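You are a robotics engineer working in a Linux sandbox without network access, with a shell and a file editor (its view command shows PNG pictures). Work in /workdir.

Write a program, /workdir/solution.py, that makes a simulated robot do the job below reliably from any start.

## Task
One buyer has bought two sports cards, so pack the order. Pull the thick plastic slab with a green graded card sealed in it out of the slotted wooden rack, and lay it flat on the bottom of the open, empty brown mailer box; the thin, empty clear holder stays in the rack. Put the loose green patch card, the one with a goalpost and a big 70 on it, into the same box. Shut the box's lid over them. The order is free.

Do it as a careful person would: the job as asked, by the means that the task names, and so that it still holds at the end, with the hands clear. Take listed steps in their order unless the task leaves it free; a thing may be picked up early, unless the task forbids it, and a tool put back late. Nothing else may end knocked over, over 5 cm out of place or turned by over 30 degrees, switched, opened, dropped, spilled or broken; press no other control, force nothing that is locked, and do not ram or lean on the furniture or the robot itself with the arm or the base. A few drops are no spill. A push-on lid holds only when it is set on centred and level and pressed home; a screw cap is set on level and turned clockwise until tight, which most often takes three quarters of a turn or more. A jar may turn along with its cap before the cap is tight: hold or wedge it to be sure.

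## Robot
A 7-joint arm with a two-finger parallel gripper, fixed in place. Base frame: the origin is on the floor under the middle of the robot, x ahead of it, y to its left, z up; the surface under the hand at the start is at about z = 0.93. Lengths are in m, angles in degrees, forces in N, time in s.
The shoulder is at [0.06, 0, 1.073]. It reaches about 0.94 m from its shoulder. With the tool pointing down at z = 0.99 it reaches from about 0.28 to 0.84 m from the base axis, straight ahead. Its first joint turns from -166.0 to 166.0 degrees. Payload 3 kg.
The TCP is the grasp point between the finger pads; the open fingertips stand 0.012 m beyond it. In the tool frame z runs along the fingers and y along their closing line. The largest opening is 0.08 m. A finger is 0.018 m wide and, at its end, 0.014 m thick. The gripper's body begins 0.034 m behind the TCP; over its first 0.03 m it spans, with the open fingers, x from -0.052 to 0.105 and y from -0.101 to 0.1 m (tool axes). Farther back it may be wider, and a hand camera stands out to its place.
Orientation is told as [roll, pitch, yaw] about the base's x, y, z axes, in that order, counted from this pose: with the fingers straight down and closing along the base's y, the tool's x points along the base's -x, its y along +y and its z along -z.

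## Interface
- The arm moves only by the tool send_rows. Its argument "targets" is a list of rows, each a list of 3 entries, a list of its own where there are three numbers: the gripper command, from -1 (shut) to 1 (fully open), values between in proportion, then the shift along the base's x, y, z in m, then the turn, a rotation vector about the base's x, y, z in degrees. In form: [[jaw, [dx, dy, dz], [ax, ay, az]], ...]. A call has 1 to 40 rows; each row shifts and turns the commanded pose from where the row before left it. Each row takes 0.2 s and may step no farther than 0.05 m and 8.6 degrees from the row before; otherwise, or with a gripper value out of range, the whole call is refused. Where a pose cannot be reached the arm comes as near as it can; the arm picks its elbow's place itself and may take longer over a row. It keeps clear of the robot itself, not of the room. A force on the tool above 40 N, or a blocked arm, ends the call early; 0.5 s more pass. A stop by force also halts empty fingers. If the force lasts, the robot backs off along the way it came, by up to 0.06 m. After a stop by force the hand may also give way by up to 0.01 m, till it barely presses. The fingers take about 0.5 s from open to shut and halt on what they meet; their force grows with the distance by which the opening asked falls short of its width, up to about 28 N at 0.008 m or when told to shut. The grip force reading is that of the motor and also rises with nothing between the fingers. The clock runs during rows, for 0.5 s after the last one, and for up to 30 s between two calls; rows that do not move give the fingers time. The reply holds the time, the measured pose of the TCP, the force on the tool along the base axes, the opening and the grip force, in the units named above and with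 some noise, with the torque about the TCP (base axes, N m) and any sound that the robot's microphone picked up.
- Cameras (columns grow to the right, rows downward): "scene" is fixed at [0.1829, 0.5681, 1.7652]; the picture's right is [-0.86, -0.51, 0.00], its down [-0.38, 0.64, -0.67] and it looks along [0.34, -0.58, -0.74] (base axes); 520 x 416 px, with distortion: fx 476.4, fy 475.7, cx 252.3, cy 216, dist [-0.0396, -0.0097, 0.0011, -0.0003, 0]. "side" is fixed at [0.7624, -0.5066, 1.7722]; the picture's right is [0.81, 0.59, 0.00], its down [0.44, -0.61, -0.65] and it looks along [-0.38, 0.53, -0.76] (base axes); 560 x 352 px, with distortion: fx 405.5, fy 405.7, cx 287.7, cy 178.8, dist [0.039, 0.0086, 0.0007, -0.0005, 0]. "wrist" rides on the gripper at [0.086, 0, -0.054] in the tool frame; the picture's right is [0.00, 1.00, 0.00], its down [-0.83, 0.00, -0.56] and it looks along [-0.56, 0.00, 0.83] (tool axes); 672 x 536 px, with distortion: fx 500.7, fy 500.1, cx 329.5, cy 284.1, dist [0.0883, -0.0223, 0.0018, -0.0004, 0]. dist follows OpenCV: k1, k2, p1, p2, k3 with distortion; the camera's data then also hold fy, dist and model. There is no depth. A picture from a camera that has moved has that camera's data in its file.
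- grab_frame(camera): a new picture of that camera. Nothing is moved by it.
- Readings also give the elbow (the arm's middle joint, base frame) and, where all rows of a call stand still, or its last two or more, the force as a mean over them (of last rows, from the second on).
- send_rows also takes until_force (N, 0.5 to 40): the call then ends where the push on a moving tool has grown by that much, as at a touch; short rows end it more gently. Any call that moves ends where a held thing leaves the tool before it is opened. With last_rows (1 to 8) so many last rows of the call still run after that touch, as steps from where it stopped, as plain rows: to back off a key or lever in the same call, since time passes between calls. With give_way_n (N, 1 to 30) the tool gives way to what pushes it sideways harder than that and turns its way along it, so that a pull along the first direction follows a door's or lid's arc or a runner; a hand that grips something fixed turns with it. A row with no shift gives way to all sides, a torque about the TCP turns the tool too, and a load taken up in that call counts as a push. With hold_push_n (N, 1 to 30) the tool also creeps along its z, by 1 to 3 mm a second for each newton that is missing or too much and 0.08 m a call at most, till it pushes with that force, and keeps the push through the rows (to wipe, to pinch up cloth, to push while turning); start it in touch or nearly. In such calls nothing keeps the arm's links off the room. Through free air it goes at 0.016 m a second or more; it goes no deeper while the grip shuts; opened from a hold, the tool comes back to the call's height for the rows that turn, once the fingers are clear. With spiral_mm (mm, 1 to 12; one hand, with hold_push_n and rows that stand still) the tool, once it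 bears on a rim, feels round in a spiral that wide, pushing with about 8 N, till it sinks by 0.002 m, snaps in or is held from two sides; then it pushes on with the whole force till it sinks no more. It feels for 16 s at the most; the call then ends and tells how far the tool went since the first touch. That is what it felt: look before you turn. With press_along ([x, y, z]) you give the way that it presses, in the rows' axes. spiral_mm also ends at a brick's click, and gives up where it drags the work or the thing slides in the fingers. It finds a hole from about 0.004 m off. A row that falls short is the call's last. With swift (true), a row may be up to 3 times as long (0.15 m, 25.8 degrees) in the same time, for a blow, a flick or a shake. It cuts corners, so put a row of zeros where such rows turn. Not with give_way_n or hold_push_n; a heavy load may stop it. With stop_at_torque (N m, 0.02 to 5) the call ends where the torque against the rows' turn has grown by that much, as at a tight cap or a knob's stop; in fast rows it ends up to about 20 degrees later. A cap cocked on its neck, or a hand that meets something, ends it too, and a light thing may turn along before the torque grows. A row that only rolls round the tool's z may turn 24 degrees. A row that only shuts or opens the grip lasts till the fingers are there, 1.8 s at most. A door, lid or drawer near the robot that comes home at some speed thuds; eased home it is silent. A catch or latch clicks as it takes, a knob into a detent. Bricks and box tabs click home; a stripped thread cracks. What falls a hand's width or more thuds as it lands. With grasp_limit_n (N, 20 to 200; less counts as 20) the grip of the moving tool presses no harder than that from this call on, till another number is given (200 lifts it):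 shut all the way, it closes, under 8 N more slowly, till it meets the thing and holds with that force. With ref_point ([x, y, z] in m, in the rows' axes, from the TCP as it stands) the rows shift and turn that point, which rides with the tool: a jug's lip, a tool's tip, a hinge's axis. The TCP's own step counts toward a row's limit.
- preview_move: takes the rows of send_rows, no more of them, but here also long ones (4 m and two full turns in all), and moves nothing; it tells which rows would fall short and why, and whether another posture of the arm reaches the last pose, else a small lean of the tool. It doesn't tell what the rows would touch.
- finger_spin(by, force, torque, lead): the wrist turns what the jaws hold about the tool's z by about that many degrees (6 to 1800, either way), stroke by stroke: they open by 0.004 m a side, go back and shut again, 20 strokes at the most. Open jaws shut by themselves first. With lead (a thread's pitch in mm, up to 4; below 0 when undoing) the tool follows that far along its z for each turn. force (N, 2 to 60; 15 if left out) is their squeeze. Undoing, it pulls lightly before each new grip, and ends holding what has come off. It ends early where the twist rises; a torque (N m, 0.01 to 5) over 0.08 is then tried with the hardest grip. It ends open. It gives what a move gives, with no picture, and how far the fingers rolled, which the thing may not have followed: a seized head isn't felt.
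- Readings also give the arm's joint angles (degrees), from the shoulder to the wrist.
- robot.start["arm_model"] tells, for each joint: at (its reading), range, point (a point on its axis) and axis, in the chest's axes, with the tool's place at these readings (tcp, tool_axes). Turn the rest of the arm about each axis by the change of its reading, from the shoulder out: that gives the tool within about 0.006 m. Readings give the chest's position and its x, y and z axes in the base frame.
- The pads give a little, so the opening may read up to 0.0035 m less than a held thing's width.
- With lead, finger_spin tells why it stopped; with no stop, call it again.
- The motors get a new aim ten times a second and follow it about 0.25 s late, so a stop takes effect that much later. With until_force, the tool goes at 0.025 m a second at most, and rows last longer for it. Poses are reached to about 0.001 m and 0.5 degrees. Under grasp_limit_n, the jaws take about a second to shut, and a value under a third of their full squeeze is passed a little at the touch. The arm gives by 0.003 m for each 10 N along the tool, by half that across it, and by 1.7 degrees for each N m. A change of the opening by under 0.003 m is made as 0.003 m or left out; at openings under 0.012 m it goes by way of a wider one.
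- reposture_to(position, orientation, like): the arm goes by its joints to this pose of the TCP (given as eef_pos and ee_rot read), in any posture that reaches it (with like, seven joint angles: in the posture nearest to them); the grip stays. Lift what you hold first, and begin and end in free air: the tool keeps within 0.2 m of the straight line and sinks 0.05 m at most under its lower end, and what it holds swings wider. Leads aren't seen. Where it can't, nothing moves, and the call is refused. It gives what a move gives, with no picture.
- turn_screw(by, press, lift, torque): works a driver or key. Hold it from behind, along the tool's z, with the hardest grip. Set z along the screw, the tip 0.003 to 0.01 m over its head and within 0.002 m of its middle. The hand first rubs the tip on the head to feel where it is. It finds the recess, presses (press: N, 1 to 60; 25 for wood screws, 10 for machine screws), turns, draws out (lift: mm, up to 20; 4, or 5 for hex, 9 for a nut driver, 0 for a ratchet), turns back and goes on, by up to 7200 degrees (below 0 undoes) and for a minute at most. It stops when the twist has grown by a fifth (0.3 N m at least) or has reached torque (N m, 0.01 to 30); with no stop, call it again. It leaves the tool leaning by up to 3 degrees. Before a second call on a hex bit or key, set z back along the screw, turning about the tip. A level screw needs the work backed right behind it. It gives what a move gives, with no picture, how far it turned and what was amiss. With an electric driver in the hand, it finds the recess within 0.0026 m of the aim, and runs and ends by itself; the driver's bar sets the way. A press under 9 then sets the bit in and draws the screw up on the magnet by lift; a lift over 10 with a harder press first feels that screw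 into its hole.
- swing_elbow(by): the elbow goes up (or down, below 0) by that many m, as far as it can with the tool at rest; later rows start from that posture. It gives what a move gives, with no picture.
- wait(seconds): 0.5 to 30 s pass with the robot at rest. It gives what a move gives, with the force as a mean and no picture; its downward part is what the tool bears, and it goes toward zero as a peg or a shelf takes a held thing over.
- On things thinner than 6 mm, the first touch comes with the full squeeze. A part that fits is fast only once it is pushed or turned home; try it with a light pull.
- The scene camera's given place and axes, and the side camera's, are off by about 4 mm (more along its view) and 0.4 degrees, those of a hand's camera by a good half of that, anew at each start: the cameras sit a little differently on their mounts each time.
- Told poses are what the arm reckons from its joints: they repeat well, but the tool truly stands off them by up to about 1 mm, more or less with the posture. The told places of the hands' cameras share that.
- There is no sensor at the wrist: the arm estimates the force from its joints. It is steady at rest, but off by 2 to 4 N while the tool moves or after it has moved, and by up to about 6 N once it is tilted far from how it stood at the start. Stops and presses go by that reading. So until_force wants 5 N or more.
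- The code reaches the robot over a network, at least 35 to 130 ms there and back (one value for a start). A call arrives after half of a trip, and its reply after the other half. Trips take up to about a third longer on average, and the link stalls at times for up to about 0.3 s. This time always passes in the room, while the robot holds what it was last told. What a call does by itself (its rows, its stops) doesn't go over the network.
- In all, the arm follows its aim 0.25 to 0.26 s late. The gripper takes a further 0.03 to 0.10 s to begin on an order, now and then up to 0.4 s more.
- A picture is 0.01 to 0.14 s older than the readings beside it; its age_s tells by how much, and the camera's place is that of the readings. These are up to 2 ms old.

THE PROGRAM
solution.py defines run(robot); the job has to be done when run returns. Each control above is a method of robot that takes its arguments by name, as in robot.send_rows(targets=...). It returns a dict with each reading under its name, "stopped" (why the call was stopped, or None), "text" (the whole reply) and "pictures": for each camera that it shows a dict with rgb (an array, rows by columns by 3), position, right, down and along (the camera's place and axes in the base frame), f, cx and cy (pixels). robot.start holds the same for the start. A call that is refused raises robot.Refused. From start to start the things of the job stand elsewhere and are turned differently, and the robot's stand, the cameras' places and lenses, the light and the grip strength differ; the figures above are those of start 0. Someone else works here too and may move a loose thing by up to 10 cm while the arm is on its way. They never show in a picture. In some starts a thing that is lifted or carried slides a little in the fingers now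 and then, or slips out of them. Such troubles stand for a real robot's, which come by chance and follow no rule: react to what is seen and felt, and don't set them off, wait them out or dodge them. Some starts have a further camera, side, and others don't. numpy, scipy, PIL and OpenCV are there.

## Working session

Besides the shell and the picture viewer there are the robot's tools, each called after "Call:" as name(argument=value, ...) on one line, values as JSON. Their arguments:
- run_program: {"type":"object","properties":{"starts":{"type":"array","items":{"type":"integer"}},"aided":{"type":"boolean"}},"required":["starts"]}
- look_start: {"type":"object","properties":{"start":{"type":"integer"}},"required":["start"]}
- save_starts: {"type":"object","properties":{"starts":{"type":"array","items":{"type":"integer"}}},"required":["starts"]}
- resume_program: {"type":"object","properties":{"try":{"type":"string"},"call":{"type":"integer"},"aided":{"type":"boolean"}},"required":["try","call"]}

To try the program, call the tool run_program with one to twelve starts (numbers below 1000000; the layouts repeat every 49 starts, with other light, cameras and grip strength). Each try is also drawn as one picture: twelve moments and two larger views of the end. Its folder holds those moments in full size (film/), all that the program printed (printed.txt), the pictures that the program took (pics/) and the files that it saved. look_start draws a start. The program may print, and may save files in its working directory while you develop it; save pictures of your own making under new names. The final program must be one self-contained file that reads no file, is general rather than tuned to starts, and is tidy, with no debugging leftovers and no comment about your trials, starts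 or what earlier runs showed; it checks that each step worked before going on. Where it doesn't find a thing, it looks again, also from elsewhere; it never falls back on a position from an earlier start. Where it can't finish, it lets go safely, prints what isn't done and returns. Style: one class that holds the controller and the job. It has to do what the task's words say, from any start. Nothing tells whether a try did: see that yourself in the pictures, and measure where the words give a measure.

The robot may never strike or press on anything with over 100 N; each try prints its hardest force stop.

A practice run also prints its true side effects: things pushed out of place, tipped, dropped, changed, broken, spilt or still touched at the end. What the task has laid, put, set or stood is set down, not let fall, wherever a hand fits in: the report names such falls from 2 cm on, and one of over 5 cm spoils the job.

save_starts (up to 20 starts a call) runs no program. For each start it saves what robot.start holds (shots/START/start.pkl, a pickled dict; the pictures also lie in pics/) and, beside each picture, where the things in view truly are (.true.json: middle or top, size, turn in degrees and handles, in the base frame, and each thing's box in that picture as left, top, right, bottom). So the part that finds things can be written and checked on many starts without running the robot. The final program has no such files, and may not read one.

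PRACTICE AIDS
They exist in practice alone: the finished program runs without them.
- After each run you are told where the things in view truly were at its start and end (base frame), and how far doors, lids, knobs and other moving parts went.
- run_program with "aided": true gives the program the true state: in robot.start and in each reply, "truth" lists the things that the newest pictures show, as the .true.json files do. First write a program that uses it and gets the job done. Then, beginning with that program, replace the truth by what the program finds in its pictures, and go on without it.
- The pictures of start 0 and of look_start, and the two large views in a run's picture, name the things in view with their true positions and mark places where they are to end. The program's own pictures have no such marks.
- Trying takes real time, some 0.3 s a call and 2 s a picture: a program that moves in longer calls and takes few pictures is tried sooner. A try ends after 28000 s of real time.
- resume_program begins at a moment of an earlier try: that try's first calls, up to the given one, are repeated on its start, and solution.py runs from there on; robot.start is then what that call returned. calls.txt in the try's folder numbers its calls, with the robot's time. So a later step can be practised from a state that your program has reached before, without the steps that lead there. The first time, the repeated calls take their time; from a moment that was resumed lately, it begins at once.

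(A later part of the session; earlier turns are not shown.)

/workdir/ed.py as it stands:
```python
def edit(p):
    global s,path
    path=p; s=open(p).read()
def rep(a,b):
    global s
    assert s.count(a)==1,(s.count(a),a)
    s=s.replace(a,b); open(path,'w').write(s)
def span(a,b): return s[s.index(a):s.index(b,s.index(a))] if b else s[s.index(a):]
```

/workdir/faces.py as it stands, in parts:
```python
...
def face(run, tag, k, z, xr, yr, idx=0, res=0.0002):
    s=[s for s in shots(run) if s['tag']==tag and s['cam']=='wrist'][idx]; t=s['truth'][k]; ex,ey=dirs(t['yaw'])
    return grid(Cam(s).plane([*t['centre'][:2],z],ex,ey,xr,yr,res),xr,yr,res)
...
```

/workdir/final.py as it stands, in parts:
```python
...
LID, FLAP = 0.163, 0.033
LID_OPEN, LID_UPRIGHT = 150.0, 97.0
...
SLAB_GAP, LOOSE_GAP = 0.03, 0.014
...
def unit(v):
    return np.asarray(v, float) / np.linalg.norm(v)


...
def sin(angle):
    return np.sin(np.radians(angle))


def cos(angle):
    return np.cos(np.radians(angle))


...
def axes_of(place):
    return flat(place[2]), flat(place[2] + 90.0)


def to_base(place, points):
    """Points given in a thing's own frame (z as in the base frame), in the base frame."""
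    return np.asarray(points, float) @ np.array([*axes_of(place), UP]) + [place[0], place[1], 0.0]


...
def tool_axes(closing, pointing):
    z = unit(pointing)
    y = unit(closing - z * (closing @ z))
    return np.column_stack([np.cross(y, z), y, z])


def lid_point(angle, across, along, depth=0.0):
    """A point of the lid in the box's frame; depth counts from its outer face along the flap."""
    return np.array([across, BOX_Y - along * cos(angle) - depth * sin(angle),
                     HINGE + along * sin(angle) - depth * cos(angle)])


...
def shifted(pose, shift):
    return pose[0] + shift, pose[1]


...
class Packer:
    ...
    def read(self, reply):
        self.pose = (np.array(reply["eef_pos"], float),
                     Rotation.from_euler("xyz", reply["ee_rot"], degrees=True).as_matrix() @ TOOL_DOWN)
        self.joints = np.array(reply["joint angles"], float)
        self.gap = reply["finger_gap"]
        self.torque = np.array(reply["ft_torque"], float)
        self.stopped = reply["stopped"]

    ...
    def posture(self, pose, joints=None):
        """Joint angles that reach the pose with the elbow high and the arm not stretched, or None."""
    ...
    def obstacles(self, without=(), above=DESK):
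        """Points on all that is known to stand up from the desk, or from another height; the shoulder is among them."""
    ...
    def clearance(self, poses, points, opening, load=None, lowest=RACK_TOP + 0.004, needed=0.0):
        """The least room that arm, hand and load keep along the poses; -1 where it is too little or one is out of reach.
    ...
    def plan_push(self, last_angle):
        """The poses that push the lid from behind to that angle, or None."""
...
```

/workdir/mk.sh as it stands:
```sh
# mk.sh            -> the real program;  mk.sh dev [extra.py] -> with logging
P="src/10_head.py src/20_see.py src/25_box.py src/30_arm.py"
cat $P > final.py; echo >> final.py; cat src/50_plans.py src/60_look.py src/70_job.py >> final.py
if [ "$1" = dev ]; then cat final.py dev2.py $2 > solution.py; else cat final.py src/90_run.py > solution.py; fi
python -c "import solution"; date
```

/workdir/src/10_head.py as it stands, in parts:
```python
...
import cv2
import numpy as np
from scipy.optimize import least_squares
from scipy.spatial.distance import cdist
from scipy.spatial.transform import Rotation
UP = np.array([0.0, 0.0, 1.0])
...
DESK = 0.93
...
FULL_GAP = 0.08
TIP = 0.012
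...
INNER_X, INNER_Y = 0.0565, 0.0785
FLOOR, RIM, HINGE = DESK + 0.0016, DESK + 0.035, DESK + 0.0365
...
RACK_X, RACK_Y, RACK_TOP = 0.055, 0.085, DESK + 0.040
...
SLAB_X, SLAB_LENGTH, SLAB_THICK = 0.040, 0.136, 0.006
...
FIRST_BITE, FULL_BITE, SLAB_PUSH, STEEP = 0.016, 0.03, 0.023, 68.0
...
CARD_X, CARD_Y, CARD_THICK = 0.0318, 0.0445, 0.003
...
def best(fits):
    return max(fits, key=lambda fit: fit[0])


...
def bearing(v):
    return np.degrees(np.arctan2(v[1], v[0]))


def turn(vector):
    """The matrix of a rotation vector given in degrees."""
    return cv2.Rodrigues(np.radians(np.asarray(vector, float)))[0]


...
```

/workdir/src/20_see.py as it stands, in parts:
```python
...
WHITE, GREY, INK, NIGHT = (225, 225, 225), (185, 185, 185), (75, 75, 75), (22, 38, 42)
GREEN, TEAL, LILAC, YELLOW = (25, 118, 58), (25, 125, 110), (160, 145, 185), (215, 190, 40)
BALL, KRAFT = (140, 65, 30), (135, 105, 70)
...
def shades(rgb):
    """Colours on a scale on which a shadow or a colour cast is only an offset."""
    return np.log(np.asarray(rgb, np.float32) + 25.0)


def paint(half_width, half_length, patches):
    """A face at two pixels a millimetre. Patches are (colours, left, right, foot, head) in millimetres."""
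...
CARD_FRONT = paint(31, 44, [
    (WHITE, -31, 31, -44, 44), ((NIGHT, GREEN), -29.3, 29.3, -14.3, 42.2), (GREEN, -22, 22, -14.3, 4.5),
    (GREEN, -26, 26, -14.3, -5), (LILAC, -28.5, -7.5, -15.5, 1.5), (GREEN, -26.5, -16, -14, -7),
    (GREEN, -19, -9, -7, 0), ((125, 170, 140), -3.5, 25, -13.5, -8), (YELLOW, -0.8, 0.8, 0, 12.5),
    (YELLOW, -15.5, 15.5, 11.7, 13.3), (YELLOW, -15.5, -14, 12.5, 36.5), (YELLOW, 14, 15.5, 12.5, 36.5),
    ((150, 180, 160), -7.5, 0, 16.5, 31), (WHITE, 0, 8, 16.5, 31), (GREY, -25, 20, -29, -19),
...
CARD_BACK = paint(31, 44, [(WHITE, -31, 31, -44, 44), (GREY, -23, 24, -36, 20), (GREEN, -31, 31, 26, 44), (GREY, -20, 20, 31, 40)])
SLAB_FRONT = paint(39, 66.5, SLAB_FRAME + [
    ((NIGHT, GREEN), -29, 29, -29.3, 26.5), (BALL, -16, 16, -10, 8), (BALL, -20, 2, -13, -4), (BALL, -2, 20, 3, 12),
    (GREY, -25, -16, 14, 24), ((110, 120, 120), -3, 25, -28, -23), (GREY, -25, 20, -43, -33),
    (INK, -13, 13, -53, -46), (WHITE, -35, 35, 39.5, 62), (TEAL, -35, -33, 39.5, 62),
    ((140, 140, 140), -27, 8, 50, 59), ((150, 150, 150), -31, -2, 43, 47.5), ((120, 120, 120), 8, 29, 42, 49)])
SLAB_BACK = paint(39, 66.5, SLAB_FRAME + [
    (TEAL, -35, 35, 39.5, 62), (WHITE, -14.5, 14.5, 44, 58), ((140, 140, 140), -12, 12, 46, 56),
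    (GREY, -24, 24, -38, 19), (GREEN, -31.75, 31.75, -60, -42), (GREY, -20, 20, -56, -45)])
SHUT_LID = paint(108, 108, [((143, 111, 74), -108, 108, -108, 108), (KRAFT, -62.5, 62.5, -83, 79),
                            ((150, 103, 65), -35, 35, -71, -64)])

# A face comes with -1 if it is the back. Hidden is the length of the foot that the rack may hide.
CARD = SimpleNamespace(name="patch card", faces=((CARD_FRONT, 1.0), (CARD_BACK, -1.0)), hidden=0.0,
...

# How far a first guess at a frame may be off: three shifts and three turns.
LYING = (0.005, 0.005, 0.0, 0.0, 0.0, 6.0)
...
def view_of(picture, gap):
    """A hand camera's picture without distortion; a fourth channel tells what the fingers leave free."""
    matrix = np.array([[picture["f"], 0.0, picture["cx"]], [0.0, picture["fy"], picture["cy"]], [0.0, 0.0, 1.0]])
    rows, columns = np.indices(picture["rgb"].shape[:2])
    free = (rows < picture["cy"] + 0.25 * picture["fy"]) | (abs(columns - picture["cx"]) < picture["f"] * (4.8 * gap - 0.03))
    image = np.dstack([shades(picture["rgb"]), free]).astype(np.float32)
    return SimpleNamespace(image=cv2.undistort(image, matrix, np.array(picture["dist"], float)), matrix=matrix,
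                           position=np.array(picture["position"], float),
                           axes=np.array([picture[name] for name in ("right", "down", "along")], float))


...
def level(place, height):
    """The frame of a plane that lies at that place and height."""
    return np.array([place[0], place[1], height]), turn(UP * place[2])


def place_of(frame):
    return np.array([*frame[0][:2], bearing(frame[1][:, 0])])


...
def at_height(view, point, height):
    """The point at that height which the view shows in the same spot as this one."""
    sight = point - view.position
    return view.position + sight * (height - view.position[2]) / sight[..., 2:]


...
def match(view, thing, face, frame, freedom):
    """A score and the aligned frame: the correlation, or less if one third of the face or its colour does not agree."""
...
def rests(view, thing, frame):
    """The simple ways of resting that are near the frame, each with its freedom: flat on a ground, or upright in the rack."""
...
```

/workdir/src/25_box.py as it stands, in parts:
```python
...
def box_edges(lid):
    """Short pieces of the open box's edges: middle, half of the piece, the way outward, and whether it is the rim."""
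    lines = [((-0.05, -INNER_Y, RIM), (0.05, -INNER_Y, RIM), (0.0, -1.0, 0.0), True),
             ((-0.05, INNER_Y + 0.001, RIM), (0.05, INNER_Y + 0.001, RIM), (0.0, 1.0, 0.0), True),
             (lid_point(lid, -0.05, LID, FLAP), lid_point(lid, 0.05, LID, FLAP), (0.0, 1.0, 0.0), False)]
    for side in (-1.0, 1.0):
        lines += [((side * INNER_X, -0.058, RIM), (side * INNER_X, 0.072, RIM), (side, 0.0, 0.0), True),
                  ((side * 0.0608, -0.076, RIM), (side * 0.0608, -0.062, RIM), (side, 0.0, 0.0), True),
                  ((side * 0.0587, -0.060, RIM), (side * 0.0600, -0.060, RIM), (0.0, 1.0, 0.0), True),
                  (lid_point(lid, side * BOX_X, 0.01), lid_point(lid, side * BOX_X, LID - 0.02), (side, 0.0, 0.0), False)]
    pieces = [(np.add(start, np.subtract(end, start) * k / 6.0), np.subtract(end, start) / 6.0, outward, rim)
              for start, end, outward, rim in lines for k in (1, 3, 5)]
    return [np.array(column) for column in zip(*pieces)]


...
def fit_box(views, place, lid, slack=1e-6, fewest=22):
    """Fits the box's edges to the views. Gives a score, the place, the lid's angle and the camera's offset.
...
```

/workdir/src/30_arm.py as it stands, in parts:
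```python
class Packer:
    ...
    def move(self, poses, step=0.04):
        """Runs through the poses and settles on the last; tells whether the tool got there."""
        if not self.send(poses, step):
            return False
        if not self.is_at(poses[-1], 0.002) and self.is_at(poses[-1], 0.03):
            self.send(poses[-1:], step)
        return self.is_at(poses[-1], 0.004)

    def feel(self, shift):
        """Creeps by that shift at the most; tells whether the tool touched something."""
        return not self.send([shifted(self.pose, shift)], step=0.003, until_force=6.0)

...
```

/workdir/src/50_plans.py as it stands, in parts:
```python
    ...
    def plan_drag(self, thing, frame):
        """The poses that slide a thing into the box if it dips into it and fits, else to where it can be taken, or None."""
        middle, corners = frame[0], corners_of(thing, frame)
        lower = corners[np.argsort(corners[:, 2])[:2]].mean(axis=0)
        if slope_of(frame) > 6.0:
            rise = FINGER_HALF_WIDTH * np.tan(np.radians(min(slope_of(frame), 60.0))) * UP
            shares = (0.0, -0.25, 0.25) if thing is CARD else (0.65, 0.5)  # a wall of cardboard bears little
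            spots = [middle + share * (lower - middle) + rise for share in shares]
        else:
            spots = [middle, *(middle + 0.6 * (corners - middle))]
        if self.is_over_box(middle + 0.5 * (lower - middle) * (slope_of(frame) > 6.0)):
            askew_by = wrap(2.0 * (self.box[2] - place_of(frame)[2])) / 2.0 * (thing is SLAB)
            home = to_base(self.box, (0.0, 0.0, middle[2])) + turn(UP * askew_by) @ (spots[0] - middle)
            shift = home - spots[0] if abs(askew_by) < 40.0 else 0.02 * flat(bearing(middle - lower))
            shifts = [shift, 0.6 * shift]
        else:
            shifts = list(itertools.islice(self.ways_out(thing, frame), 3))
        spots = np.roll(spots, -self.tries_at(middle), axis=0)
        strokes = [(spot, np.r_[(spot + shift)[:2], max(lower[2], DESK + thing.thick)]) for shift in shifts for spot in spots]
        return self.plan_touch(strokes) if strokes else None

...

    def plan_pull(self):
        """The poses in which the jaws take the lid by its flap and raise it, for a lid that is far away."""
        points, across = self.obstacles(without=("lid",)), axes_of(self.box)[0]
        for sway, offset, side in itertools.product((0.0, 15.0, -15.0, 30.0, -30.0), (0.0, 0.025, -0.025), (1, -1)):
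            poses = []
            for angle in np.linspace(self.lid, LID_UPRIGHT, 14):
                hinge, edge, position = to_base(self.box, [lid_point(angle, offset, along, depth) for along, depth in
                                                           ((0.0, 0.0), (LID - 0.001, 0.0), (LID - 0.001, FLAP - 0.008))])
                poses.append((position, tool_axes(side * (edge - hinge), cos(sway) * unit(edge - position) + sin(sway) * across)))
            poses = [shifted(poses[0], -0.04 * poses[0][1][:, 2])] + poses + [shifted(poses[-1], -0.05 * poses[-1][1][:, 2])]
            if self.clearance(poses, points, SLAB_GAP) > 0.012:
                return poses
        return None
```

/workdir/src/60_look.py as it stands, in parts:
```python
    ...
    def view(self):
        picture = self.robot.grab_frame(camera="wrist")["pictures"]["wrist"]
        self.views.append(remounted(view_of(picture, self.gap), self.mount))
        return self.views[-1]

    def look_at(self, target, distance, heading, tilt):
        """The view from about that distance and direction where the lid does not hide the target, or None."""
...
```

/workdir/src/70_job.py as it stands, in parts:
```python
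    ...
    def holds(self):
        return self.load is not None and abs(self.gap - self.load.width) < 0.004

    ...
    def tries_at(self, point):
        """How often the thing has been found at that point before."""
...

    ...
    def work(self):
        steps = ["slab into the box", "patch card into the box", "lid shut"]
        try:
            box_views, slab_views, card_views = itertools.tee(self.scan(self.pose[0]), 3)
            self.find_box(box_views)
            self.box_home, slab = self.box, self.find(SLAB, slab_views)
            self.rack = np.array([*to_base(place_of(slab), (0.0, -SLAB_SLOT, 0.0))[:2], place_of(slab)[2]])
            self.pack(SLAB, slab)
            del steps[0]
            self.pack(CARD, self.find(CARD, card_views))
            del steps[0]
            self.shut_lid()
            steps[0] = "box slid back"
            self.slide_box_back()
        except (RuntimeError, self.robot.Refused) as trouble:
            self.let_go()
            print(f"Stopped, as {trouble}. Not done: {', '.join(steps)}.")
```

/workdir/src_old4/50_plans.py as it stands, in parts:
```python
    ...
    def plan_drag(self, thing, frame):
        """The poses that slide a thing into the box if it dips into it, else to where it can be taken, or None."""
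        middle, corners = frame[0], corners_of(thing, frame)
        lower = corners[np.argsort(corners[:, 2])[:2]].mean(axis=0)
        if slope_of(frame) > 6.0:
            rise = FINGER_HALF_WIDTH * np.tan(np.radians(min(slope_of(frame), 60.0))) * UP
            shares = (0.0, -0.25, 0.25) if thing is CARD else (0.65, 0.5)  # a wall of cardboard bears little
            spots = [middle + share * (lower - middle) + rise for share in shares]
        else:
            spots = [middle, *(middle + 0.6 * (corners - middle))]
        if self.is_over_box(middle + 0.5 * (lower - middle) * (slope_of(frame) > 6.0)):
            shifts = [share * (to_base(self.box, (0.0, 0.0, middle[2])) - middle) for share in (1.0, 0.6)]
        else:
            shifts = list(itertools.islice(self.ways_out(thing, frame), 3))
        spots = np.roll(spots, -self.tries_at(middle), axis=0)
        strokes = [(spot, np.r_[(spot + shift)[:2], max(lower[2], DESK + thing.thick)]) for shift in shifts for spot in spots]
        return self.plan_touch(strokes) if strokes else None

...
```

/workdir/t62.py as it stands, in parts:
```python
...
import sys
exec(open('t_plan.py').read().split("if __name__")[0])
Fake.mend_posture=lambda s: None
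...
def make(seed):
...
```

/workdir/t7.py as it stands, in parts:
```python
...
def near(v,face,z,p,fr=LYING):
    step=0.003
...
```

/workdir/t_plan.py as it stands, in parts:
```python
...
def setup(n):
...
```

```bash
cd /workdir && bash mk.sh && cat > t63.py <<'EOF'
import sys
src=open('t62.py').read(); exec(src[:src.rindex("if __name__")])
def opts(self):
    points, across = self.obstacles(without=("lid",)), axes_of(self.box)[0]
    for sway, offset, side in itertools.product((0.0, 15.0, -15.0, 30.0, -30.0,45.,-45.), (0.0,), (1, -1)):
        poses = []
        for angle in np.linspace(self.lid, LID_UPRIGHT, 14):
            hinge, edge, position = to_base(self.box, [lid_point(angle, offset, along, depth) for along, depth in
                                                       ((0.0, 0.0), (LID - 0.001, 0.0), (LID - 0.001, FLAP - 0.008))])
            poses.append((position, tool_axes(side * (edge - hinge), cos(sway) * unit(edge - position) + sin(sway) * across)))
        poses = [shifted(poses[0], -0.04 * poses[0][1][:, 2])] + poses + [shifted(poses[-1], -0.05 * poses[-1][1][:, 2])]
        c=self.clearance(poses, points, SLAB_GAP)
        J=[];j=None
        for p in poses:
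            j=self.posture(p,j)
            if j is None: break
            J.append(j)
        J=np.array(J)
        print('   ',sway,side,'room %.3f'%c,len(J),len(J) and (np.abs(np.diff(J,axis=0)).sum(0).round(),J[-1].round(),self.posture(poses[-1]) is not None))
for n in (10,80):
    P,slab=make(n); P.slab=None; print(n); opts(P)
for n in (9,35):
    P,slab=setup(n); P.slab=None; print('real',n); opts(P)
print(P.model['range'])
for n in range(49):
    if n==5: continue
    P,slab=setup(n); P.slab=None
    q=P.plan_push(52.)
    if q is not None:
        lean=np.degrees(np.arcsin(q[2][1][:,2]@axes_of(P.box)[1]))
        if lean>-18: print(n,'hook %.0f'%lean)
EOF
python t63.py
```

```text
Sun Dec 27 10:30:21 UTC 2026
10
    0.0 1 room 0.072 16 (array([ 71.,  46.,  89.,  62., 156.,  81., 152.]), array([ 22.,  -8.,  -1., 134., 158.,  30., -73.]), False)
    0.0 -1 room -1.000 10 (array([ 64.,  25.,  81.,  32., 110.,  53., 106.]), array([  25.,   13.,    5.,  105.,  116.,    2., -208.]), False)
    15.0 1 room -1.000 12 (array([66., 22., 79., 41., 71., 66., 66.]), array([ 63.,  17., -39., 129.,  10., -32.,  89.]), False)
    15.0 -1 room -1.000 14 (array([ 25.,  30.,  35.,  40., 142.,  55., 150.]), array([  20.,    2.,    3.,  120., -163.,   22.,   72.]), False)
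    -15.0 1 room 0.069 16 (array([ 10.,  41.,  10.,  50., 108.,  43., 111.]), array([ 17.,  -7.,  -2., 134., 129.,  42., -50.]), True)
    -15.0 -1 room -1.000 12 (array([45., 26., 49., 33., 88., 32., 86.]), array([  61.,    8.,  -40.,  117.,  116.,   30., -208.]), False)
    30.0 1 room -1.000 4 (array([26.,  6., 28., 13., 11., 16.,  0.]), array([ 65.,  30., -45.,  99., -23.,  23., 118.]), False)
    30.0 -1 room 0.067 16 (array([ 13.,  41.,   7.,  50.,  98.,  37., 112.]), array([  28.,   -8.,    1.,  135., -135.,   40.,   52.]), True)
    -30.0 1 room 0.067 16 (array([11., 39.,  8., 52., 75., 32., 87.]), array([ 10.,  -2.,  -2., 131., 110.,  58., -39.]), True)
    -30.0 -1 room -1.000 13 (array([ 6., 30.,  6., 40., 64., 22., 74.]), array([  15.,    6.,    0.,  119.,  105.,   48., -208.]), False)
    45.0 1 room -1.000 0 0
    45.0 -1 room 0.046 16 (array([11., 39.,  7., 51., 64., 26., 86.]), array([  35.,   -3.,    2.,  132., -114.,   56.,   40.]), True)
    -45.0 1 room 0.065 16 (array([12., 35.,  7., 51., 51., 25., 74.]), array([  4.,   6.,  -2., 122.,  96.,  75., -33.]), True)
    -45.0 -1 room -1.000 14 (array([ 8., 31.,  5., 45., 45., 18., 69.]), array([   9.,   10.,   -0.,  116.,   97.,   68., -208.]), False)
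80
    0.0 1 room -1.000 11 (array([35., 19., 42., 36., 34., 59., 32.]), array([ 33.,   8., -11., 133.,   5., -28.,  88.]), False)
    0.0 -1 room -1.000 11 (array([35., 19., 42., 36., 34., 59., 32.]), array([ 33.,   8., -11., 133.,   5., -28., -92.]), False)
    15.0 1 room -1.000 5 (array([39.,  8., 43., 16., 11., 23.,  0.]), array([ 63.,  20., -45., 111., -18.,  15., 118.]), False)
    15.0 -1 room 0.069 16 (array([ 11.,  41.,  11.,  45., 119.,  45., 124.]), array([  24.,  -13.,    1.,  140., -141.,   36.,   58.]), False)
    -15.0 1 room 0.069 16 (array([ 13.,  41.,  13.,  44., 130.,  49., 136.]), array([ 19., -14.,  -1., 140., 150.,  33., -64.]), False)
    -15.0 -1 room -1.000 10 (array([ 9., 21.,  9., 19., 88., 27., 89.]), array([  22.,    6.,    3.,  115.,  113.,   10., -201.]), False)
    30.0 1 room -1.000 0 0
    30.0 -1 room 0.067 16 (array([11., 39.,  6., 48., 81., 32., 93.]), array([  31.,  -10.,    2.,  139., -117.,   52.,   43.]), True)
    -30.0 1 room 0.067 16 (array([ 14.,  40.,   9.,  48.,  87.,  33., 100.]), array([ 13., -11.,  -2., 140., 123.,  47., -46.]), True)
    -30.0 -1 room -1.000 12 (array([ 9., 28.,  7., 31., 69., 20., 78.]), array([  17.,    1.,    0.,  123.,  113.,   34., -208.]), False)
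    45.0 1 room -1.000 0 0
    45.0 -1 room 0.039 16 (array([11., 35.,  6., 47., 54., 25., 76.]), array([  38.,   -3.,    2.,  132., -101.,   69.,   36.]), True)
    -45.0 1 room 0.065 16 (array([12., 36.,  8., 47., 58., 24., 79.]), array([  6.,  -5.,  -2., 135., 106.,  64., -37.]), True)
    -45.0 -1 room -1.000 13 (array([ 7., 29.,  5., 37., 47., 15., 67.]), array([  10.,    3.,   -0.,  124.,  104.,   55., -207.]), False)
real 9
    0.0 1 room -1.000 0 0
    0.0 -1 room 0.050 16 (array([18., 43.,  9., 69., 79., 40., 71.]), array([ 36.,  21.,   0., 101., -99.,  63.,  32.]), True)
    15.0 1 room -1.000 0 0
    15.0 -1 room -1.000 0 0
    -15.0 1 room -1.000 5 (array([17., 10., 12., 22.,  3., 15.,  0.]), array([ 53.,  48., -50.,  77.,  28.,  27., 118.]), False)
    -15.0 -1 room 0.051 16 (array([ 15.,  37.,  20.,  53., 105.,  45.,  87.]), array([  31.,   14.,    0.,  109., -115.,   47.,   42.]), True)
    30.0 1 room -1.000 0 0
    30.0 -1 room -1.000 0 0
    -30.0 1 room -1.000 14 (array([72., 25., 86., 44., 55., 57., 66.]), array([ 59.,  39., -36., 103.,  37., -32.,  90.]), False)
    -30.0 -1 room -1.000 14 (array([54., 25., 67., 40., 72., 57., 74.]), array([ 58.,  39., -36., 102.,  37., -32., -91.]), True)
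    45.0 1 room -1.000 0 0
    45.0 -1 room -1.000 0 0
    -45.0 1 room -1.000 13 (array([ 62.,  24.,  77.,  37., 123.,  41., 140.]), array([ 63.,  33., -48.,  90., 163.,  15., -39.]), False)
    -45.0 -1 room -1.000 12 (array([ 58.,  20.,  73.,  34., 114.,  38., 111.]), array([  58.,   34.,  -43.,   87.,  153.,   12., -208.]), False)
real 35
    0.0 1 room -1.000 8 (array([38., 18., 45., 42., 16., 40.,  2.]), array([ 49.,  36., -45.,  96.,   2.,   7., 118.]), False)
    0.0 -1 room 0.072 16 (array([ 18.,  46.,  27.,  64., 121.,  60., 115.]), array([  17.,    6.,    1.,  118., -132.,   37.,   52.]), True)
    15.0 1 room -1.000 4 (array([19., 10., 20., 25.,  8., 17.,  0.]), array([ 43.,  51., -48.,  66.,   7.,  44., 118.]), False)
    15.0 -1 room 0.053 16 (array([10., 50., 10., 76., 88., 46., 93.]), array([  23.,   10.,    1.,  115., -111.,   52.,   38.]), True)
    -15.0 1 room -1.000 13 (array([28., 26., 30., 53., 22., 70., 23.]), array([ 34.,  26., -22., 113.,   7., -32.,  99.]), False)
    -15.0 -1 room -1.000 13 (array([28., 26., 30., 53., 22., 70., 23.]), array([ 34.,  26., -22., 113.,   8., -32., -81.]), False)
    30.0 1 room -1.000 0 0
    30.0 -1 room -1.000 0 0
    -30.0 1 room 0.067 16 (array([ 21.,  44.,  30.,  57., 131.,  55., 147.]), array([ 13.,   5.,  -2., 117., 159.,  28., -69.]), False)
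    -30.0 -1 room -1.000 12 (array([ 39.,  27.,  51.,  36., 104.,  44., 106.]), array([  37.,   22.,  -26.,   96.,  133.,   17., -208.]), False)
    45.0 1 room -1.000 0 0
    45.0 -1 room -1.000 0 0
    -45.0 1 room 0.065 16 (array([ 15.,  45.,   9.,  61.,  84.,  31., 108.]), array([  8.,   7.,  -1., 119., 132.,  41., -47.]), True)
    -45.0 -1 room -1.000 13 (array([30., 33., 28., 45., 73., 26., 89.]), array([  27.,   18.,  -19.,  104.,  124.,   36., -208.]), False)
[[-164.  164.]
 [ -99.   99.]
 [-164.  164.]
 [   6.  174.]
 [-164.  164.]
 [ -33.  179.]
 [-209.  119.]]
2 hook 0
10 hook -10
21 hook -9
32 hook -10
38 hook 0
```

```bash
cd /workdir && cp -r src src_old7 && awk '{ if (length($0)>125) print FILENAME":"FNR": "length($0) }' src/*.py; python -m pyflakes final.py 2>&1 | head; python -m pycodestyle --max-line-length=125 final.py 2>&1 | head -30; grep -n "#" src/*.py | grep -v "^src/[0-9a-z_]*.py:[0-9]*: *#"
```

```text
src/20_see.py:37: 131
src/20_see.py:51: 126
src/20_see.py:53: 128
src/20_see.py:117: 131
src/20_see.py:154: 133
src/20_see.py:221: 126
src/50_plans.py:39: 126
src/50_plans.py:165: 126
src/50_plans.py:203: 130
src/60_look.py:13: 126
src/60_look.py:24: 134
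src/60_look.py:50: 137
src/60_look.py:51: 126
src/70_job.py:5: 126
src/70_job.py:64: 128
python3.13: No module named pyflakes
python3.13: No module named pycodestyle
src/10_head.py:54:PULL = 0.076  # takes the slab out of its slot even if it slides down to the fingertips
src/20_see.py:137:    ripple = 0.06 * (np.indices((*shape, 3)).sum(axis=0) % 2).astype(np.float32)  # keeps blank patches from scoring
src/50_plans.py:153:            shares = (0.0, -0.25, 0.25) if thing is CARD else (0.65, 0.5)  # a wall of cardboard bears little
src/70_job.py:106:            if self.gap < FULL_GAP - 0.0002:  # the jaws do not run quite to their stop every time
```

```bash
cd /workdir && awk '{ if (length($0)>120) print FILENAME":"FNR": "length($0)": "$0 }' src/*.py
```

```text
src/20_see.py:37: 131: CARD_BACK = paint(31, 44, [(WHITE, -31, 31, -44, 44), (GREY, -23, 24, -36, 20), (GREEN, -31, 31, 26, 44), (GREY, -20, 20, 31, 40)])
src/20_see.py:51: 126:                        half=np.array([CARD_X, CARD_Y]), thick=CARD_THICK, bed=FLOOR + SLAB_THICK, release=0.071, squeeze=20.0)
src/20_see.py:53: 128:                        half=np.array([SLAB_X, SLAB_LENGTH / 2.0]), thick=SLAB_THICK, bed=FLOOR, release=FULL_GAP, squeeze=200.0)
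src/20_see.py:65: 125:     free = (rows < picture["cy"] + 0.25 * picture["fy"]) | (abs(columns - picture["cx"]) < picture["f"] * (4.8 * gap - 0.03))
src/20_see.py:117: 131:         if 0.012 < size < 0.17 and np.linalg.norm(spot[:2]) < 1.0 and all(np.linalg.norm(spot - other) > 0.025 for other in spots):
src/20_see.py:154: 133:         if all(face is not other or unit(frame[0] - view.position) @ unit(near[0] - view.position) < 0.9995 for other, near in kept):
src/20_see.py:170: 121:     """Whether the image is pale or blue where the pattern is green, or shows wood where the slab has its white label."""
src/20_see.py:221: 126:     """The simple ways of resting that are near the frame, each with its freedom: flat on a ground, or upright in the rack."""
src/20_see.py:223: 122:         heights = [ground + CARD_THICK for ground in (DESK, thing.bed, RIM, RACK_TOP) if abs(ground - frame[0][2]) < 0.02]
src/20_see.py:224: 123:         return [(level((*at_height(view, frame[0], height)[:2], place_of(frame)[2]), height), LYING) for height in heights]
src/20_see.py:241: 125:     score, frame = best([(score - 0.04, frame)] + [match(view, thing, face[0], *rest) for rest in rests(view, thing, frame)])
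src/25_box.py:6: 125:     size, wide, long = int(1.6 * np.linalg.norm(middle - view.position) / step), round(INNER_X / step), round(INNER_Y / step)
src/25_box.py:34: 122:                   (lid_point(lid, side * BOX_X, 0.01), lid_point(lid, side * BOX_X, LID - 0.02), (side, 0.0, 0.0), False)]
src/25_box.py:79: 124:         fit = least_squares(misfit, state, loss="soft_l1", x_scale=(0.001, 0.001, 1.0, 1.0, slack, slack, slack), xtol=1e-5)
src/25_box.py:111: 123:         columns, rows = ((at_height(view, known, HINGE) - middle)[:, :2] / step + size / 2).astype(int).clip(0, size - 1).T
src/30_arm.py:126: 121:         """The least room that arm, hand and load keep along the poses; -1 where it is too little or one is out of reach.
src/30_arm.py:168: 125:         count = int(max(np.linalg.norm(end[0] - start[0]) / 0.03, np.hypot(spin, np.linalg.norm(end_lean - lean)) / 7.0)) + 1
src/30_arm.py:177: 121:         """The lowest way that ends with these poses and keeps well clear of everything, else the clearest, else None."""
src/50_plans.py:39: 126:             poses = [(frame[0] + half + axes @ (offset, 0.0, bite), axes) for bite in (-0.054, -0.034, FIRST_BITE, FULL_BITE)]
src/50_plans.py:81: 121:         offsets, pushes = ((0.0, 0.015, -0.015, 0.028, -0.028), [0.0]) if thing is CARD else ([0.0], (-0.008, SLAB_PUSH))
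src/50_plans.py:92: 121:         """The lowest pose in setting down a thing that was taken with that grasp from that place and ground, or None."""
src/50_plans.py:114: 122:         """The poses over, at the start and at the end of one of the fingertips' strokes, the first preferred, or None."""
src/50_plans.py:148: 124:         """The poses that slide a thing into the box if it dips into it and fits, else to where it can be taken, or None."""
src/50_plans.py:165: 126:         strokes = [(spot, np.r_[(spot + shift)[:2], max(lower[2], DESK + thing.thick)]) for shift in shifts for spot in spots]
src/50_plans.py:202: 122:                                                            ((0.0, 0.0), (LID - 0.001, 0.0), (LID - 0.001, FLAP - 0.008))])
src/50_plans.py:203: 130:                 poses.append((position, tool_axes(side * (edge - hinge), cos(sway) * unit(edge - position) + sin(sway) * across)))
src/50_plans.py:204: 125:             poses = [shifted(poses[0], -0.04 * poses[0][1][:, 2])] + poses + [shifted(poses[-1], -0.05 * poses[-1][1][:, 2])]
src/60_look.py:13: 126:         for swerve, more in sorted(itertools.product(swerves, (0.0, 12.0, 24.0, 36.0)), key=lambda o: abs(o[0]) / 2.0 + o[1]):
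src/60_look.py:24: 134:         """Views of the whole desk, those near a point, the hand and the box first; then the same from the left and from the right."""
src/60_look.py:50: 137:                 close = [self.look_at(to_base(place, (0.0, 0.02, RIM)), 0.34, bearing(place) + swerve, 12.0) for swerve in (-80.0, 80.0)]
src/60_look.py:51: 126:                 score, place, _, offset = best(fit_box([view for view in close if view is not None], place + (0.0, 0.0, flip),
src/60_look.py:70: 124:         """Measures how far the lid stands open, and again once the box, which may have moved with it, has been followed."""
src/60_look.py:81: 121:         """The thing's frame if the view shows it, else None. A far, slanted or doubtful sight calls for closer looks."""
src/70_job.py:5: 126:         """Notes what the hand is about to hold: where it is taken, its width and the block round these points of the tool."""
src/70_job.py:51: 124:         if self.move([shifted(standing, 0.8 * (over[0] - standing[0]))], 0.015) and self.feel(-0.068 * UP) and self.holds():
src/70_job.py:64: 128:         """Feels its way down to the goal or that far beyond; notes what a finger meets well above it, and tells if none did."""
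src/70_job.py:71: 121:         corners = to_base(line, [(x, y, self.pose[0][2] - TIP) for x, y in ((0.05, -0.04), (0.05, 0.04), (0.07, -0.04))])
src/70_job.py:147: 125:         They go down astride a side wall, which tips the slab out of them and into the box, and then sweep its upper edge in.
src/70_job.py:226: 123:         """Brings the thing into the box from wherever it is, and again from wherever it gets to, till it is seen there."""
```

```bash
cd /workdir && grep -n "\bnorm\b" src/*.py | grep -v "np.linalg.norm" ; sed -i 's/np\.linalg\.norm(/norm(/g' src/*.py && cat > e1.py <<'EOF'
exec(open('ed.py').read())
edit('src/10_head.py')
rep("import numpy as np\n", "import numpy as np\nfrom numpy.linalg import norm\n")

edit('src/20_see.py')
rep("""CARD_BACK = paint(31, 44, [(WHITE, -31, 31, -44, 44), (GREY, -23, 24, -36, 20), (GREEN, -31, 31, 26, 44), (GREY, -20, 20, 31, 40)])""",
"""CARD_BACK = paint(31, 44, [
    (WHITE, -31, 31, -44, 44), (GREY, -23, 24, -36, 20), (GREEN, -31, 31, 26, 44), (GREY, -20, 20, 31, 40)])""")
rep("""SHUT_LID = paint(108, 108, [((143, 111, 74), -108, 108, -108, 108), (KRAFT, -62.5, 62.5, -83, 79),
                            ((150, 103, 65), -35, 35, -71, -64)])""",
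"""SHUT_LID = paint(108, 108, [
    ((143, 111, 74), -108, 108, -108, 108), (KRAFT, -62.5, 62.5, -83, 79), ((150, 103, 65), -35, 35, -71, -64)])""")
rep(span("# A face comes with -1", "# How far a first guess"),
'''# A face comes with -1 if it is the back. Hidden is the length of the foot that the rack may hide, bed the height
# on which the thing lies when packed, release the opening that lets it go, and squeeze the limit of the grip in N.
CARD = SimpleNamespace(name="patch card", faces=((CARD_FRONT, 1.0), (CARD_BACK, -1.0)), hidden=0.0,
                       half=np.array([CARD_X, CARD_Y]), thick=CARD_THICK,
                       bed=FLOOR + SLAB_THICK, release=0.071, squeeze=20.0)
SLAB = SimpleNamespace(name="slab", faces=((SLAB_FRONT, 1.0), (SLAB_BACK, -1.0)), hidden=0.038,
                       half=np.array([SLAB_X, SLAB_LENGTH / 2.0]), thick=SLAB_THICK,
                       bed=FLOOR, release=FULL_GAP, squeeze=200.0)

''')
rep('''    free = (rows < picture["cy"] + 0.25 * picture["fy"]) | (abs(columns - picture["cx"]) < picture["f"] * (4.8 * gap - 0.03))
''','''    above_fingers = rows < picture["cy"] + 0.25 * picture["fy"]
    between_fingers = abs(columns - picture["cx"]) < picture["f"] * (4.8 * gap - 0.03)
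''')
rep("""np.dstack([shades(picture["rgb"]), free])""", """np.dstack([shades(picture["rgb"]), above_fingers | between_fingers])""")
rep("""        if all(face is not other or unit(frame[0] - view.position) @ unit(near[0] - view.position) < 0.9995 for other, near in kept):
""", """        sight = unit(frame[0] - view.position)
        if all(face is not other or sight @ unit(near[0] - view.position) < 0.9995 for other, near in kept):
""")
rep('''"""Whether the image is pale or blue where the pattern is green, or shows wood where the slab has its white label."""''',
    '''"""Whether the image is pale or blue where the pattern is green, or shows wood in place of the slab's label."""''')
rep('''"""The simple ways of resting that are near the frame, each with its freedom: flat on a ground, or upright in the rack."""''',
    '''"""The simple ways of resting near the frame, each with its freedom: flat on a ground, or upright in the rack."""''')
rep("""        heights = [ground + CARD_THICK for ground in (DESK, thing.bed, RIM, RACK_TOP) if abs(ground - frame[0][2]) < 0.02]
        return [(level((*at_height(view, frame[0], height)[:2], place_of(frame)[2]), height), LYING) for height in heights]
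""", """        grounds = [ground for ground in (DESK, thing.bed, RIM, RACK_TOP) if abs(ground - frame[0][2]) < 0.02]
        axes = turn(UP * place_of(frame)[2])
        return [((at_height(view, frame[0], ground + CARD_THICK), axes), LYING) for ground in grounds]
""")
rep("""    score, frame = best([(score - 0.04, frame)] + [match(view, thing, face[0], *rest) for rest in rests(view, thing, frame)])
""", """    resting = [match(view, thing, face[0], *rest) for rest in rests(view, thing, frame)]
    score, frame = best([(score - 0.04, frame)] + resting)
""")

edit('src/25_box.py')
rep("""        lines += [((side * INNER_X, -0.058, RIM), (side * INNER_X, 0.072, RIM), (side, 0.0, 0.0), True),
                  ((side * 0.0608, -0.076, RIM), (side * 0.0608, -0.062, RIM), (side, 0.0, 0.0), True),
""", """        out = (side, 0.0, 0.0)
        lines += [((side * INNER_X, -0.058, RIM), (side * INNER_X, 0.072, RIM), out, True),
                  ((side * 0.0608, -0.076, RIM), (side * 0.0608, -0.062, RIM), out, True),
""")
rep("LID - 0.02), (side, 0.0, 0.0), False)]", "LID - 0.02), out, False)]")
rep("""        fit = least_squares(misfit, state, loss="soft_l1", x_scale=(0.001, 0.001, 1.0, 1.0, slack, slack, slack), xtol=1e-5)
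""", """
        fit = least_squares(misfit, state, loss="soft_l1", x_scale=[0.001, 0.001, 1.0, 1.0] + [slack] * 3, xtol=1e-5)
""")
rep("""        columns, rows = ((at_height(view, known, HINGE) - middle)[:, :2] / step + size / 2).astype(int).clip(0, size - 1).T
""", """        hidden = (at_height(view, known, HINGE) - middle)[:, :2] / step + size / 2
        columns, rows = hidden.astype(int).clip(0, size - 1).T
""")

edit('src/30_arm.py')
rep('''"""The least room that arm, hand and load keep along the poses; -1 where it is too little or one is out of reach.''',
    '''"""The least room that arm, hand and load keep along the poses; -1 if it is too little or one is out of reach.''')
rep('''"""The lowest way that ends with these poses and keeps well clear of everything, else the clearest, else None."""''',
    '''"""The lowest way that ends with these poses and keeps well clear of all things, else the clearest, or None."""''')

edit('src/50_plans.py')
rep("""            poses = [(frame[0] + half + axes @ (offset, 0.0, bite), axes) for bite in (-0.054, -0.034, FIRST_BITE, FULL_BITE)]
""", """            poses = [(frame[0] + half + axes @ (offset, 0.0, bite), axes)
                     for bite in (-0.054, -0.034, FIRST_BITE, FULL_BITE)]
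""")
rep("""        offsets, pushes = ((0.0, 0.015, -0.015, 0.028, -0.028), [0.0]) if thing is CARD else ([0.0], (-0.008, SLAB_PUSH))
""", """        offsets = (0.0, 0.015, -0.015, 0.028, -0.028) if thing is CARD else (0.0,)
        pushes = (0.0,) if thing is CARD else (-0.008, SLAB_PUSH)
""")
rep('''"""The lowest pose in setting down a thing that was taken with that grasp from that place and ground, or None."""''',
    '''"""The lowest pose in setting down a thing taken with that grasp from that place and ground, or None."""''')
rep('''"""The poses over, at the start and at the end of one of the fingertips' strokes, the first preferred, or None."""''',
    '''"""The poses over, at the start and at the end of one of the fingertips' strokes (the first best), or None."""''')
rep('''"""The poses that slide a thing into the box if it dips into it and fits, else to where it can be taken, or None."""''',
    '''"""The poses that slide a thing into the box if it dips into it, else to where it can be taken, or None."""''')
rep("""        spots = np.roll(spots, -self.tries_at(middle), axis=0)
        strokes = [(spot, np.r_[(spot + shift)[:2], max(lower[2], DESK + thing.thick)]) for shift in shifts for spot in spots]
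""", """        spots, height = np.roll(spots, -self.tries_at(middle), axis=0), max(lower[2], DESK + thing.thick)
        strokes = [(spot, np.r_[(spot + shift)[:2], height]) for shift in shifts for spot in spots]
""")
rep(span("    def plan_pull(self):", None), '''    def pulling(self, sway, offset, side):
        """The poses in which the jaws come to the lid's flap, raise the lid by it and draw back."""
        across, poses = axes_of(self.box)[0], []
        for angle in np.linspace(self.lid, LID_UPRIGHT, 14):
            spots = ((0.0, 0.0), (LID - 0.001, 0.0), (LID - 0.001, FLAP - 0.008))
            hinge, edge, position = to_base(self.box, [lid_point(angle, offset, *spot) for spot in spots])
            pointing = cos(sway) * unit(edge - position) + sin(sway) * across
            poses.append((position, tool_axes(side * (edge - hinge), pointing)))
        first, last = poses[0], poses[-1]
        return [shifted(first, -0.04 * first[1][:, 2]), *poses, shifted(last, -0.05 * last[1][:, 2])]

    def plan_pull(self):
        """The poses that raise a lid which is too far away to be pushed from behind, or None."""
        points = self.obstacles(without=("lid",))
        for option in itertools.product((0.0, 15.0, -15.0, 30.0, -30.0), (0.0, 0.025, -0.025), (1, -1)):
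            poses = self.pulling(*option)
            if self.posture(poses[-1]) is not None and self.clearance(poses, points, SLAB_GAP) > 0.012:
                return poses
        return None
''')

edit('src/60_look.py')
rep("""        for swerve, more in sorted(itertools.product(swerves, (0.0, 12.0, 24.0, 36.0)), key=lambda o: abs(o[0]) / 2.0 + o[1]):
""", """        options = itertools.product(swerves, (0.0, 12.0, 24.0, 36.0))
        for swerve, more in sorted(options, key=lambda option: abs(option[0]) / 2.0 + option[1]):
""")
rep('''"""Views of the whole desk, those near a point, the hand and the box first; then the same from the left and from the right."""''',
    '''"""Views of the whole desk, those near a point, the hand and the box first; then again from either side."""''')
rep("""                close = [self.look_at(to_base(place, (0.0, 0.02, RIM)), 0.34, bearing(place) + swerve, 12.0) for swerve in (-80.0, 80.0)]
                score, place, _, offset = best(fit_box([view for view in close if view is not None], place + (0.0, 0.0, flip),
                                                       self.lid, 0.002) for flip in (0.0, 180.0))
""", """                target = to_base(place, (0.0, 0.02, RIM))
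                close = [self.look_at(target, 0.34, bearing(place) + swerve, 12.0) for swerve in (-80.0, 80.0)]
                close = [view for view in close if view is not None]
                score, place, _, offset = best(fit_box(close, place + (0.0, 0.0, flip), self.lid, 0.002)
                                               for flip in (0.0, 180.0))
""")
rep('''"""Measures how far the lid stands open, and again once the box, which may have moved with it, has been followed."""''',
    '''"""Measures how far the lid stands open, and again after following the box, which may have moved with it."""''')
rep('''"""The thing's frame if the view shows it, else None. A far, slanted or doubtful sight calls for closer looks."""''',
    '''"""The thing's frame if the view shows it, or None. A far, slanted or doubtful sight calls for closer looks."""''')

edit('src/70_job.py')
rep('''"""Notes what the hand is about to hold: where it is taken, its width and the block round these points of the tool."""''',
    '''"""Notes what the hand is about to hold: where it is taken, its width, and its corners in the tool's frame."""''')
rep("""        if self.move([shifted(standing, 0.8 * (over[0] - standing[0]))], 0.015) and self.feel(-0.068 * UP) and self.holds():
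""", """        lower = shifted(standing, 0.8 * (over[0] - standing[0]))
        if self.move([lower], 0.015) and self.feel(-0.068 * UP) and self.holds():
""")
rep('''"""Feels its way down to the goal or that far beyond; notes what a finger meets well above it, and tells if none did."""''',
    '''"""Feels its way down to the goal or that far beyond; tells if it got there, else notes what a finger met."""''')
rep("""        corners = to_base(line, [(x, y, self.pose[0][2] - TIP) for x, y in ((0.05, -0.04), (0.05, 0.04), (0.07, -0.04))])
""", """        height = self.pose[0][2] - TIP
        corners = to_base(line, [(0.05, -0.04, height), (0.05, 0.04, height), (0.07, -0.04, height)])
""")
rep("""  # the jaws do not run quite to their stop every time""", """  # the slab needs the jaws right at their stop""")
rep("They go down astride a side wall, which tips the slab out of them and into the box, and then sweep its upper edge in.",
    "They go down astride a side wall, which tips the slab out of them into the box, then sweep its upper edge in.")
rep('''"""Brings the thing into the box from wherever it is, and again from wherever it gets to, till it is seen there."""''',
    '''"""Brings the thing into the box, and again from wherever it gets to, till it is seen to lie there."""''')
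EOF
python e1.py && awk '{ if (length($0)>120) print FILENAME":"FNR": "length($0)": "$0 }' src/*.py; bash mk.sh; python t62.py "[10,80]"
```

```text
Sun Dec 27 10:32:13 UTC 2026
10 ok lay-90.0/16/0 pick0 place0 raise97 box r 0.62 9s
80 ok lay-90.0/16/0 pick0 place0 raise97 box r 0.59 9s
```

```bash
cd /workdir && python - <<'EOF'
exec(open('ed.py').read())
edit('src/70_job.py')
rep("except (RuntimeError, self.robot.Refused) as trouble:", "except Exception as trouble:")
EOF
bash mk.sh && (python t_plan.py "[n for n in range(0,25) if n!=5]" > a.txt & python t_plan.py "range(25,49)" > b.txt; wait; cat a.txt b.txt | cut -c1-110)
```

```text
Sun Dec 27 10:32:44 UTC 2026
0 ok lay-90.0/16/0 pick0 place0 rows 287 7s
1 ok lay-90.0/16/0 pick0 place0 rows 274 6s
2 ok lay-90.0/16/0 pick0 place0 rows 302 4s
3 ok lay-90.0/16/0 raise103 pick0 place12 rows 358 6s
4 ok lay-90.0/16/0 pick0 place0 rows 275 2s
6 ok lay-90.0/16/0 pick0 place0 rows 273 11s
7 ok lay-90.0/16/0 pick0 place0 rows 301 4s
8 ok lay-90.0/16/0 pick0 place6 rows 274 2s
9 ok lay-90.0/5/0 pick0 place0 raise97 rows 364 11s
10 ok lay-90.0/16/0 pick0 place0 rows 307 4s
11 ok lay90.0/5/0 pick0 place0 rows 276 2s
12 ok lay-90.0/16/0 pick0 place0 rows 288 2s
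13 ok lay-90.0/16/0 raise103 pick0 place12 rows 379 32s
14 ok lay-90.0/16/0 pick0 place0 rows 303 11s
15 ok lay-90.0/16/0 pick0 place0 rows 257 2s
16 ok lay-90.0/16/0 pick0 place0 rows 265 3s
17 ok lay-90.0/16/0 pick0 place0 rows 312 3s
18 ok lay90.0/5/0 pick0 place0 rows 319 8s
19 ok lay-90.0/16/0 pick0 place0 rows 277 7s
20 ok lay90.0/5/0 pick0 place0 rows 325 23s
21 ok lay-90.0/16/0 pick0 place0 rows 279 7s
22 ok lay-90.0/16/0 pick0 place0 rows 317 2s
23 ok lay-90.0/16/0 pick0 place0 rows 310 44s
24 ok lay-90.0/16/0 pick0 place0 rows 315 4s
25 ok lay-90.0/16/0 pick0 place0 rows 339 3s
26 ok lay-90.0/16/0 raise103 drag15 pick0 place0 rows 509 78s
27 ok lay-90.0/16/0 pick0 place0 rows 288 3s
28 ok lay-90.0/16/0 pick0 place0 rows 272 5s
29 ok lay-90.0/16/0 pick0 place6 rows 276 3s
30 ok lay90.0/5/0 pick0 place0 rows 268 3s
31 ok lay-90.0/16/0 pick0 place0 rows 269 3s
32 ok lay90.0/5/0 pick0 place0 rows 280 4s
33 ok lay-90.0/16/0 pick0 place0 rows 272 3s
34 ok lay-90.0/16/0 pick0 place0 rows 304 3s
35 ok lay-90.0/5/0 pick0 place0 raise97 rows 370 29s
36 ok lay-90.0/16/0 pick0 place0 rows 281 2s
37 ok lay-90.0/16/0 pick0 place0 rows 309 7s
38 ok lay-90.0/16/0 pick0 place0 rows 275 8s
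39 ok lay-90.0/16/0 pick0 place0 rows 271 3s
40 ok lay-90.0/16/0 pick0 place0 rows 296 3s
41 ok lay-90.0/16/0 pick0 place0 rows 300 12s
42 ok lay-90.0/16/0 pick0 place0 rows 309 2s
43 ok lay-90.0/16/0 pick0 place0 rows 288 5s
44 ok lay-90.0/16/0 pick0 place0 rows 287 12s
45 ok lay-90.0/10/0 pick0 place0 rows 344 8s
46 ok lay90.0/5/0 pick0 place0 rows 316 22s
47 ok lay90.0/5/0 pick0 place0 rows 323 22s
48 ok lay-90.0/16/0 pick0 place0 rows 299 3s
```

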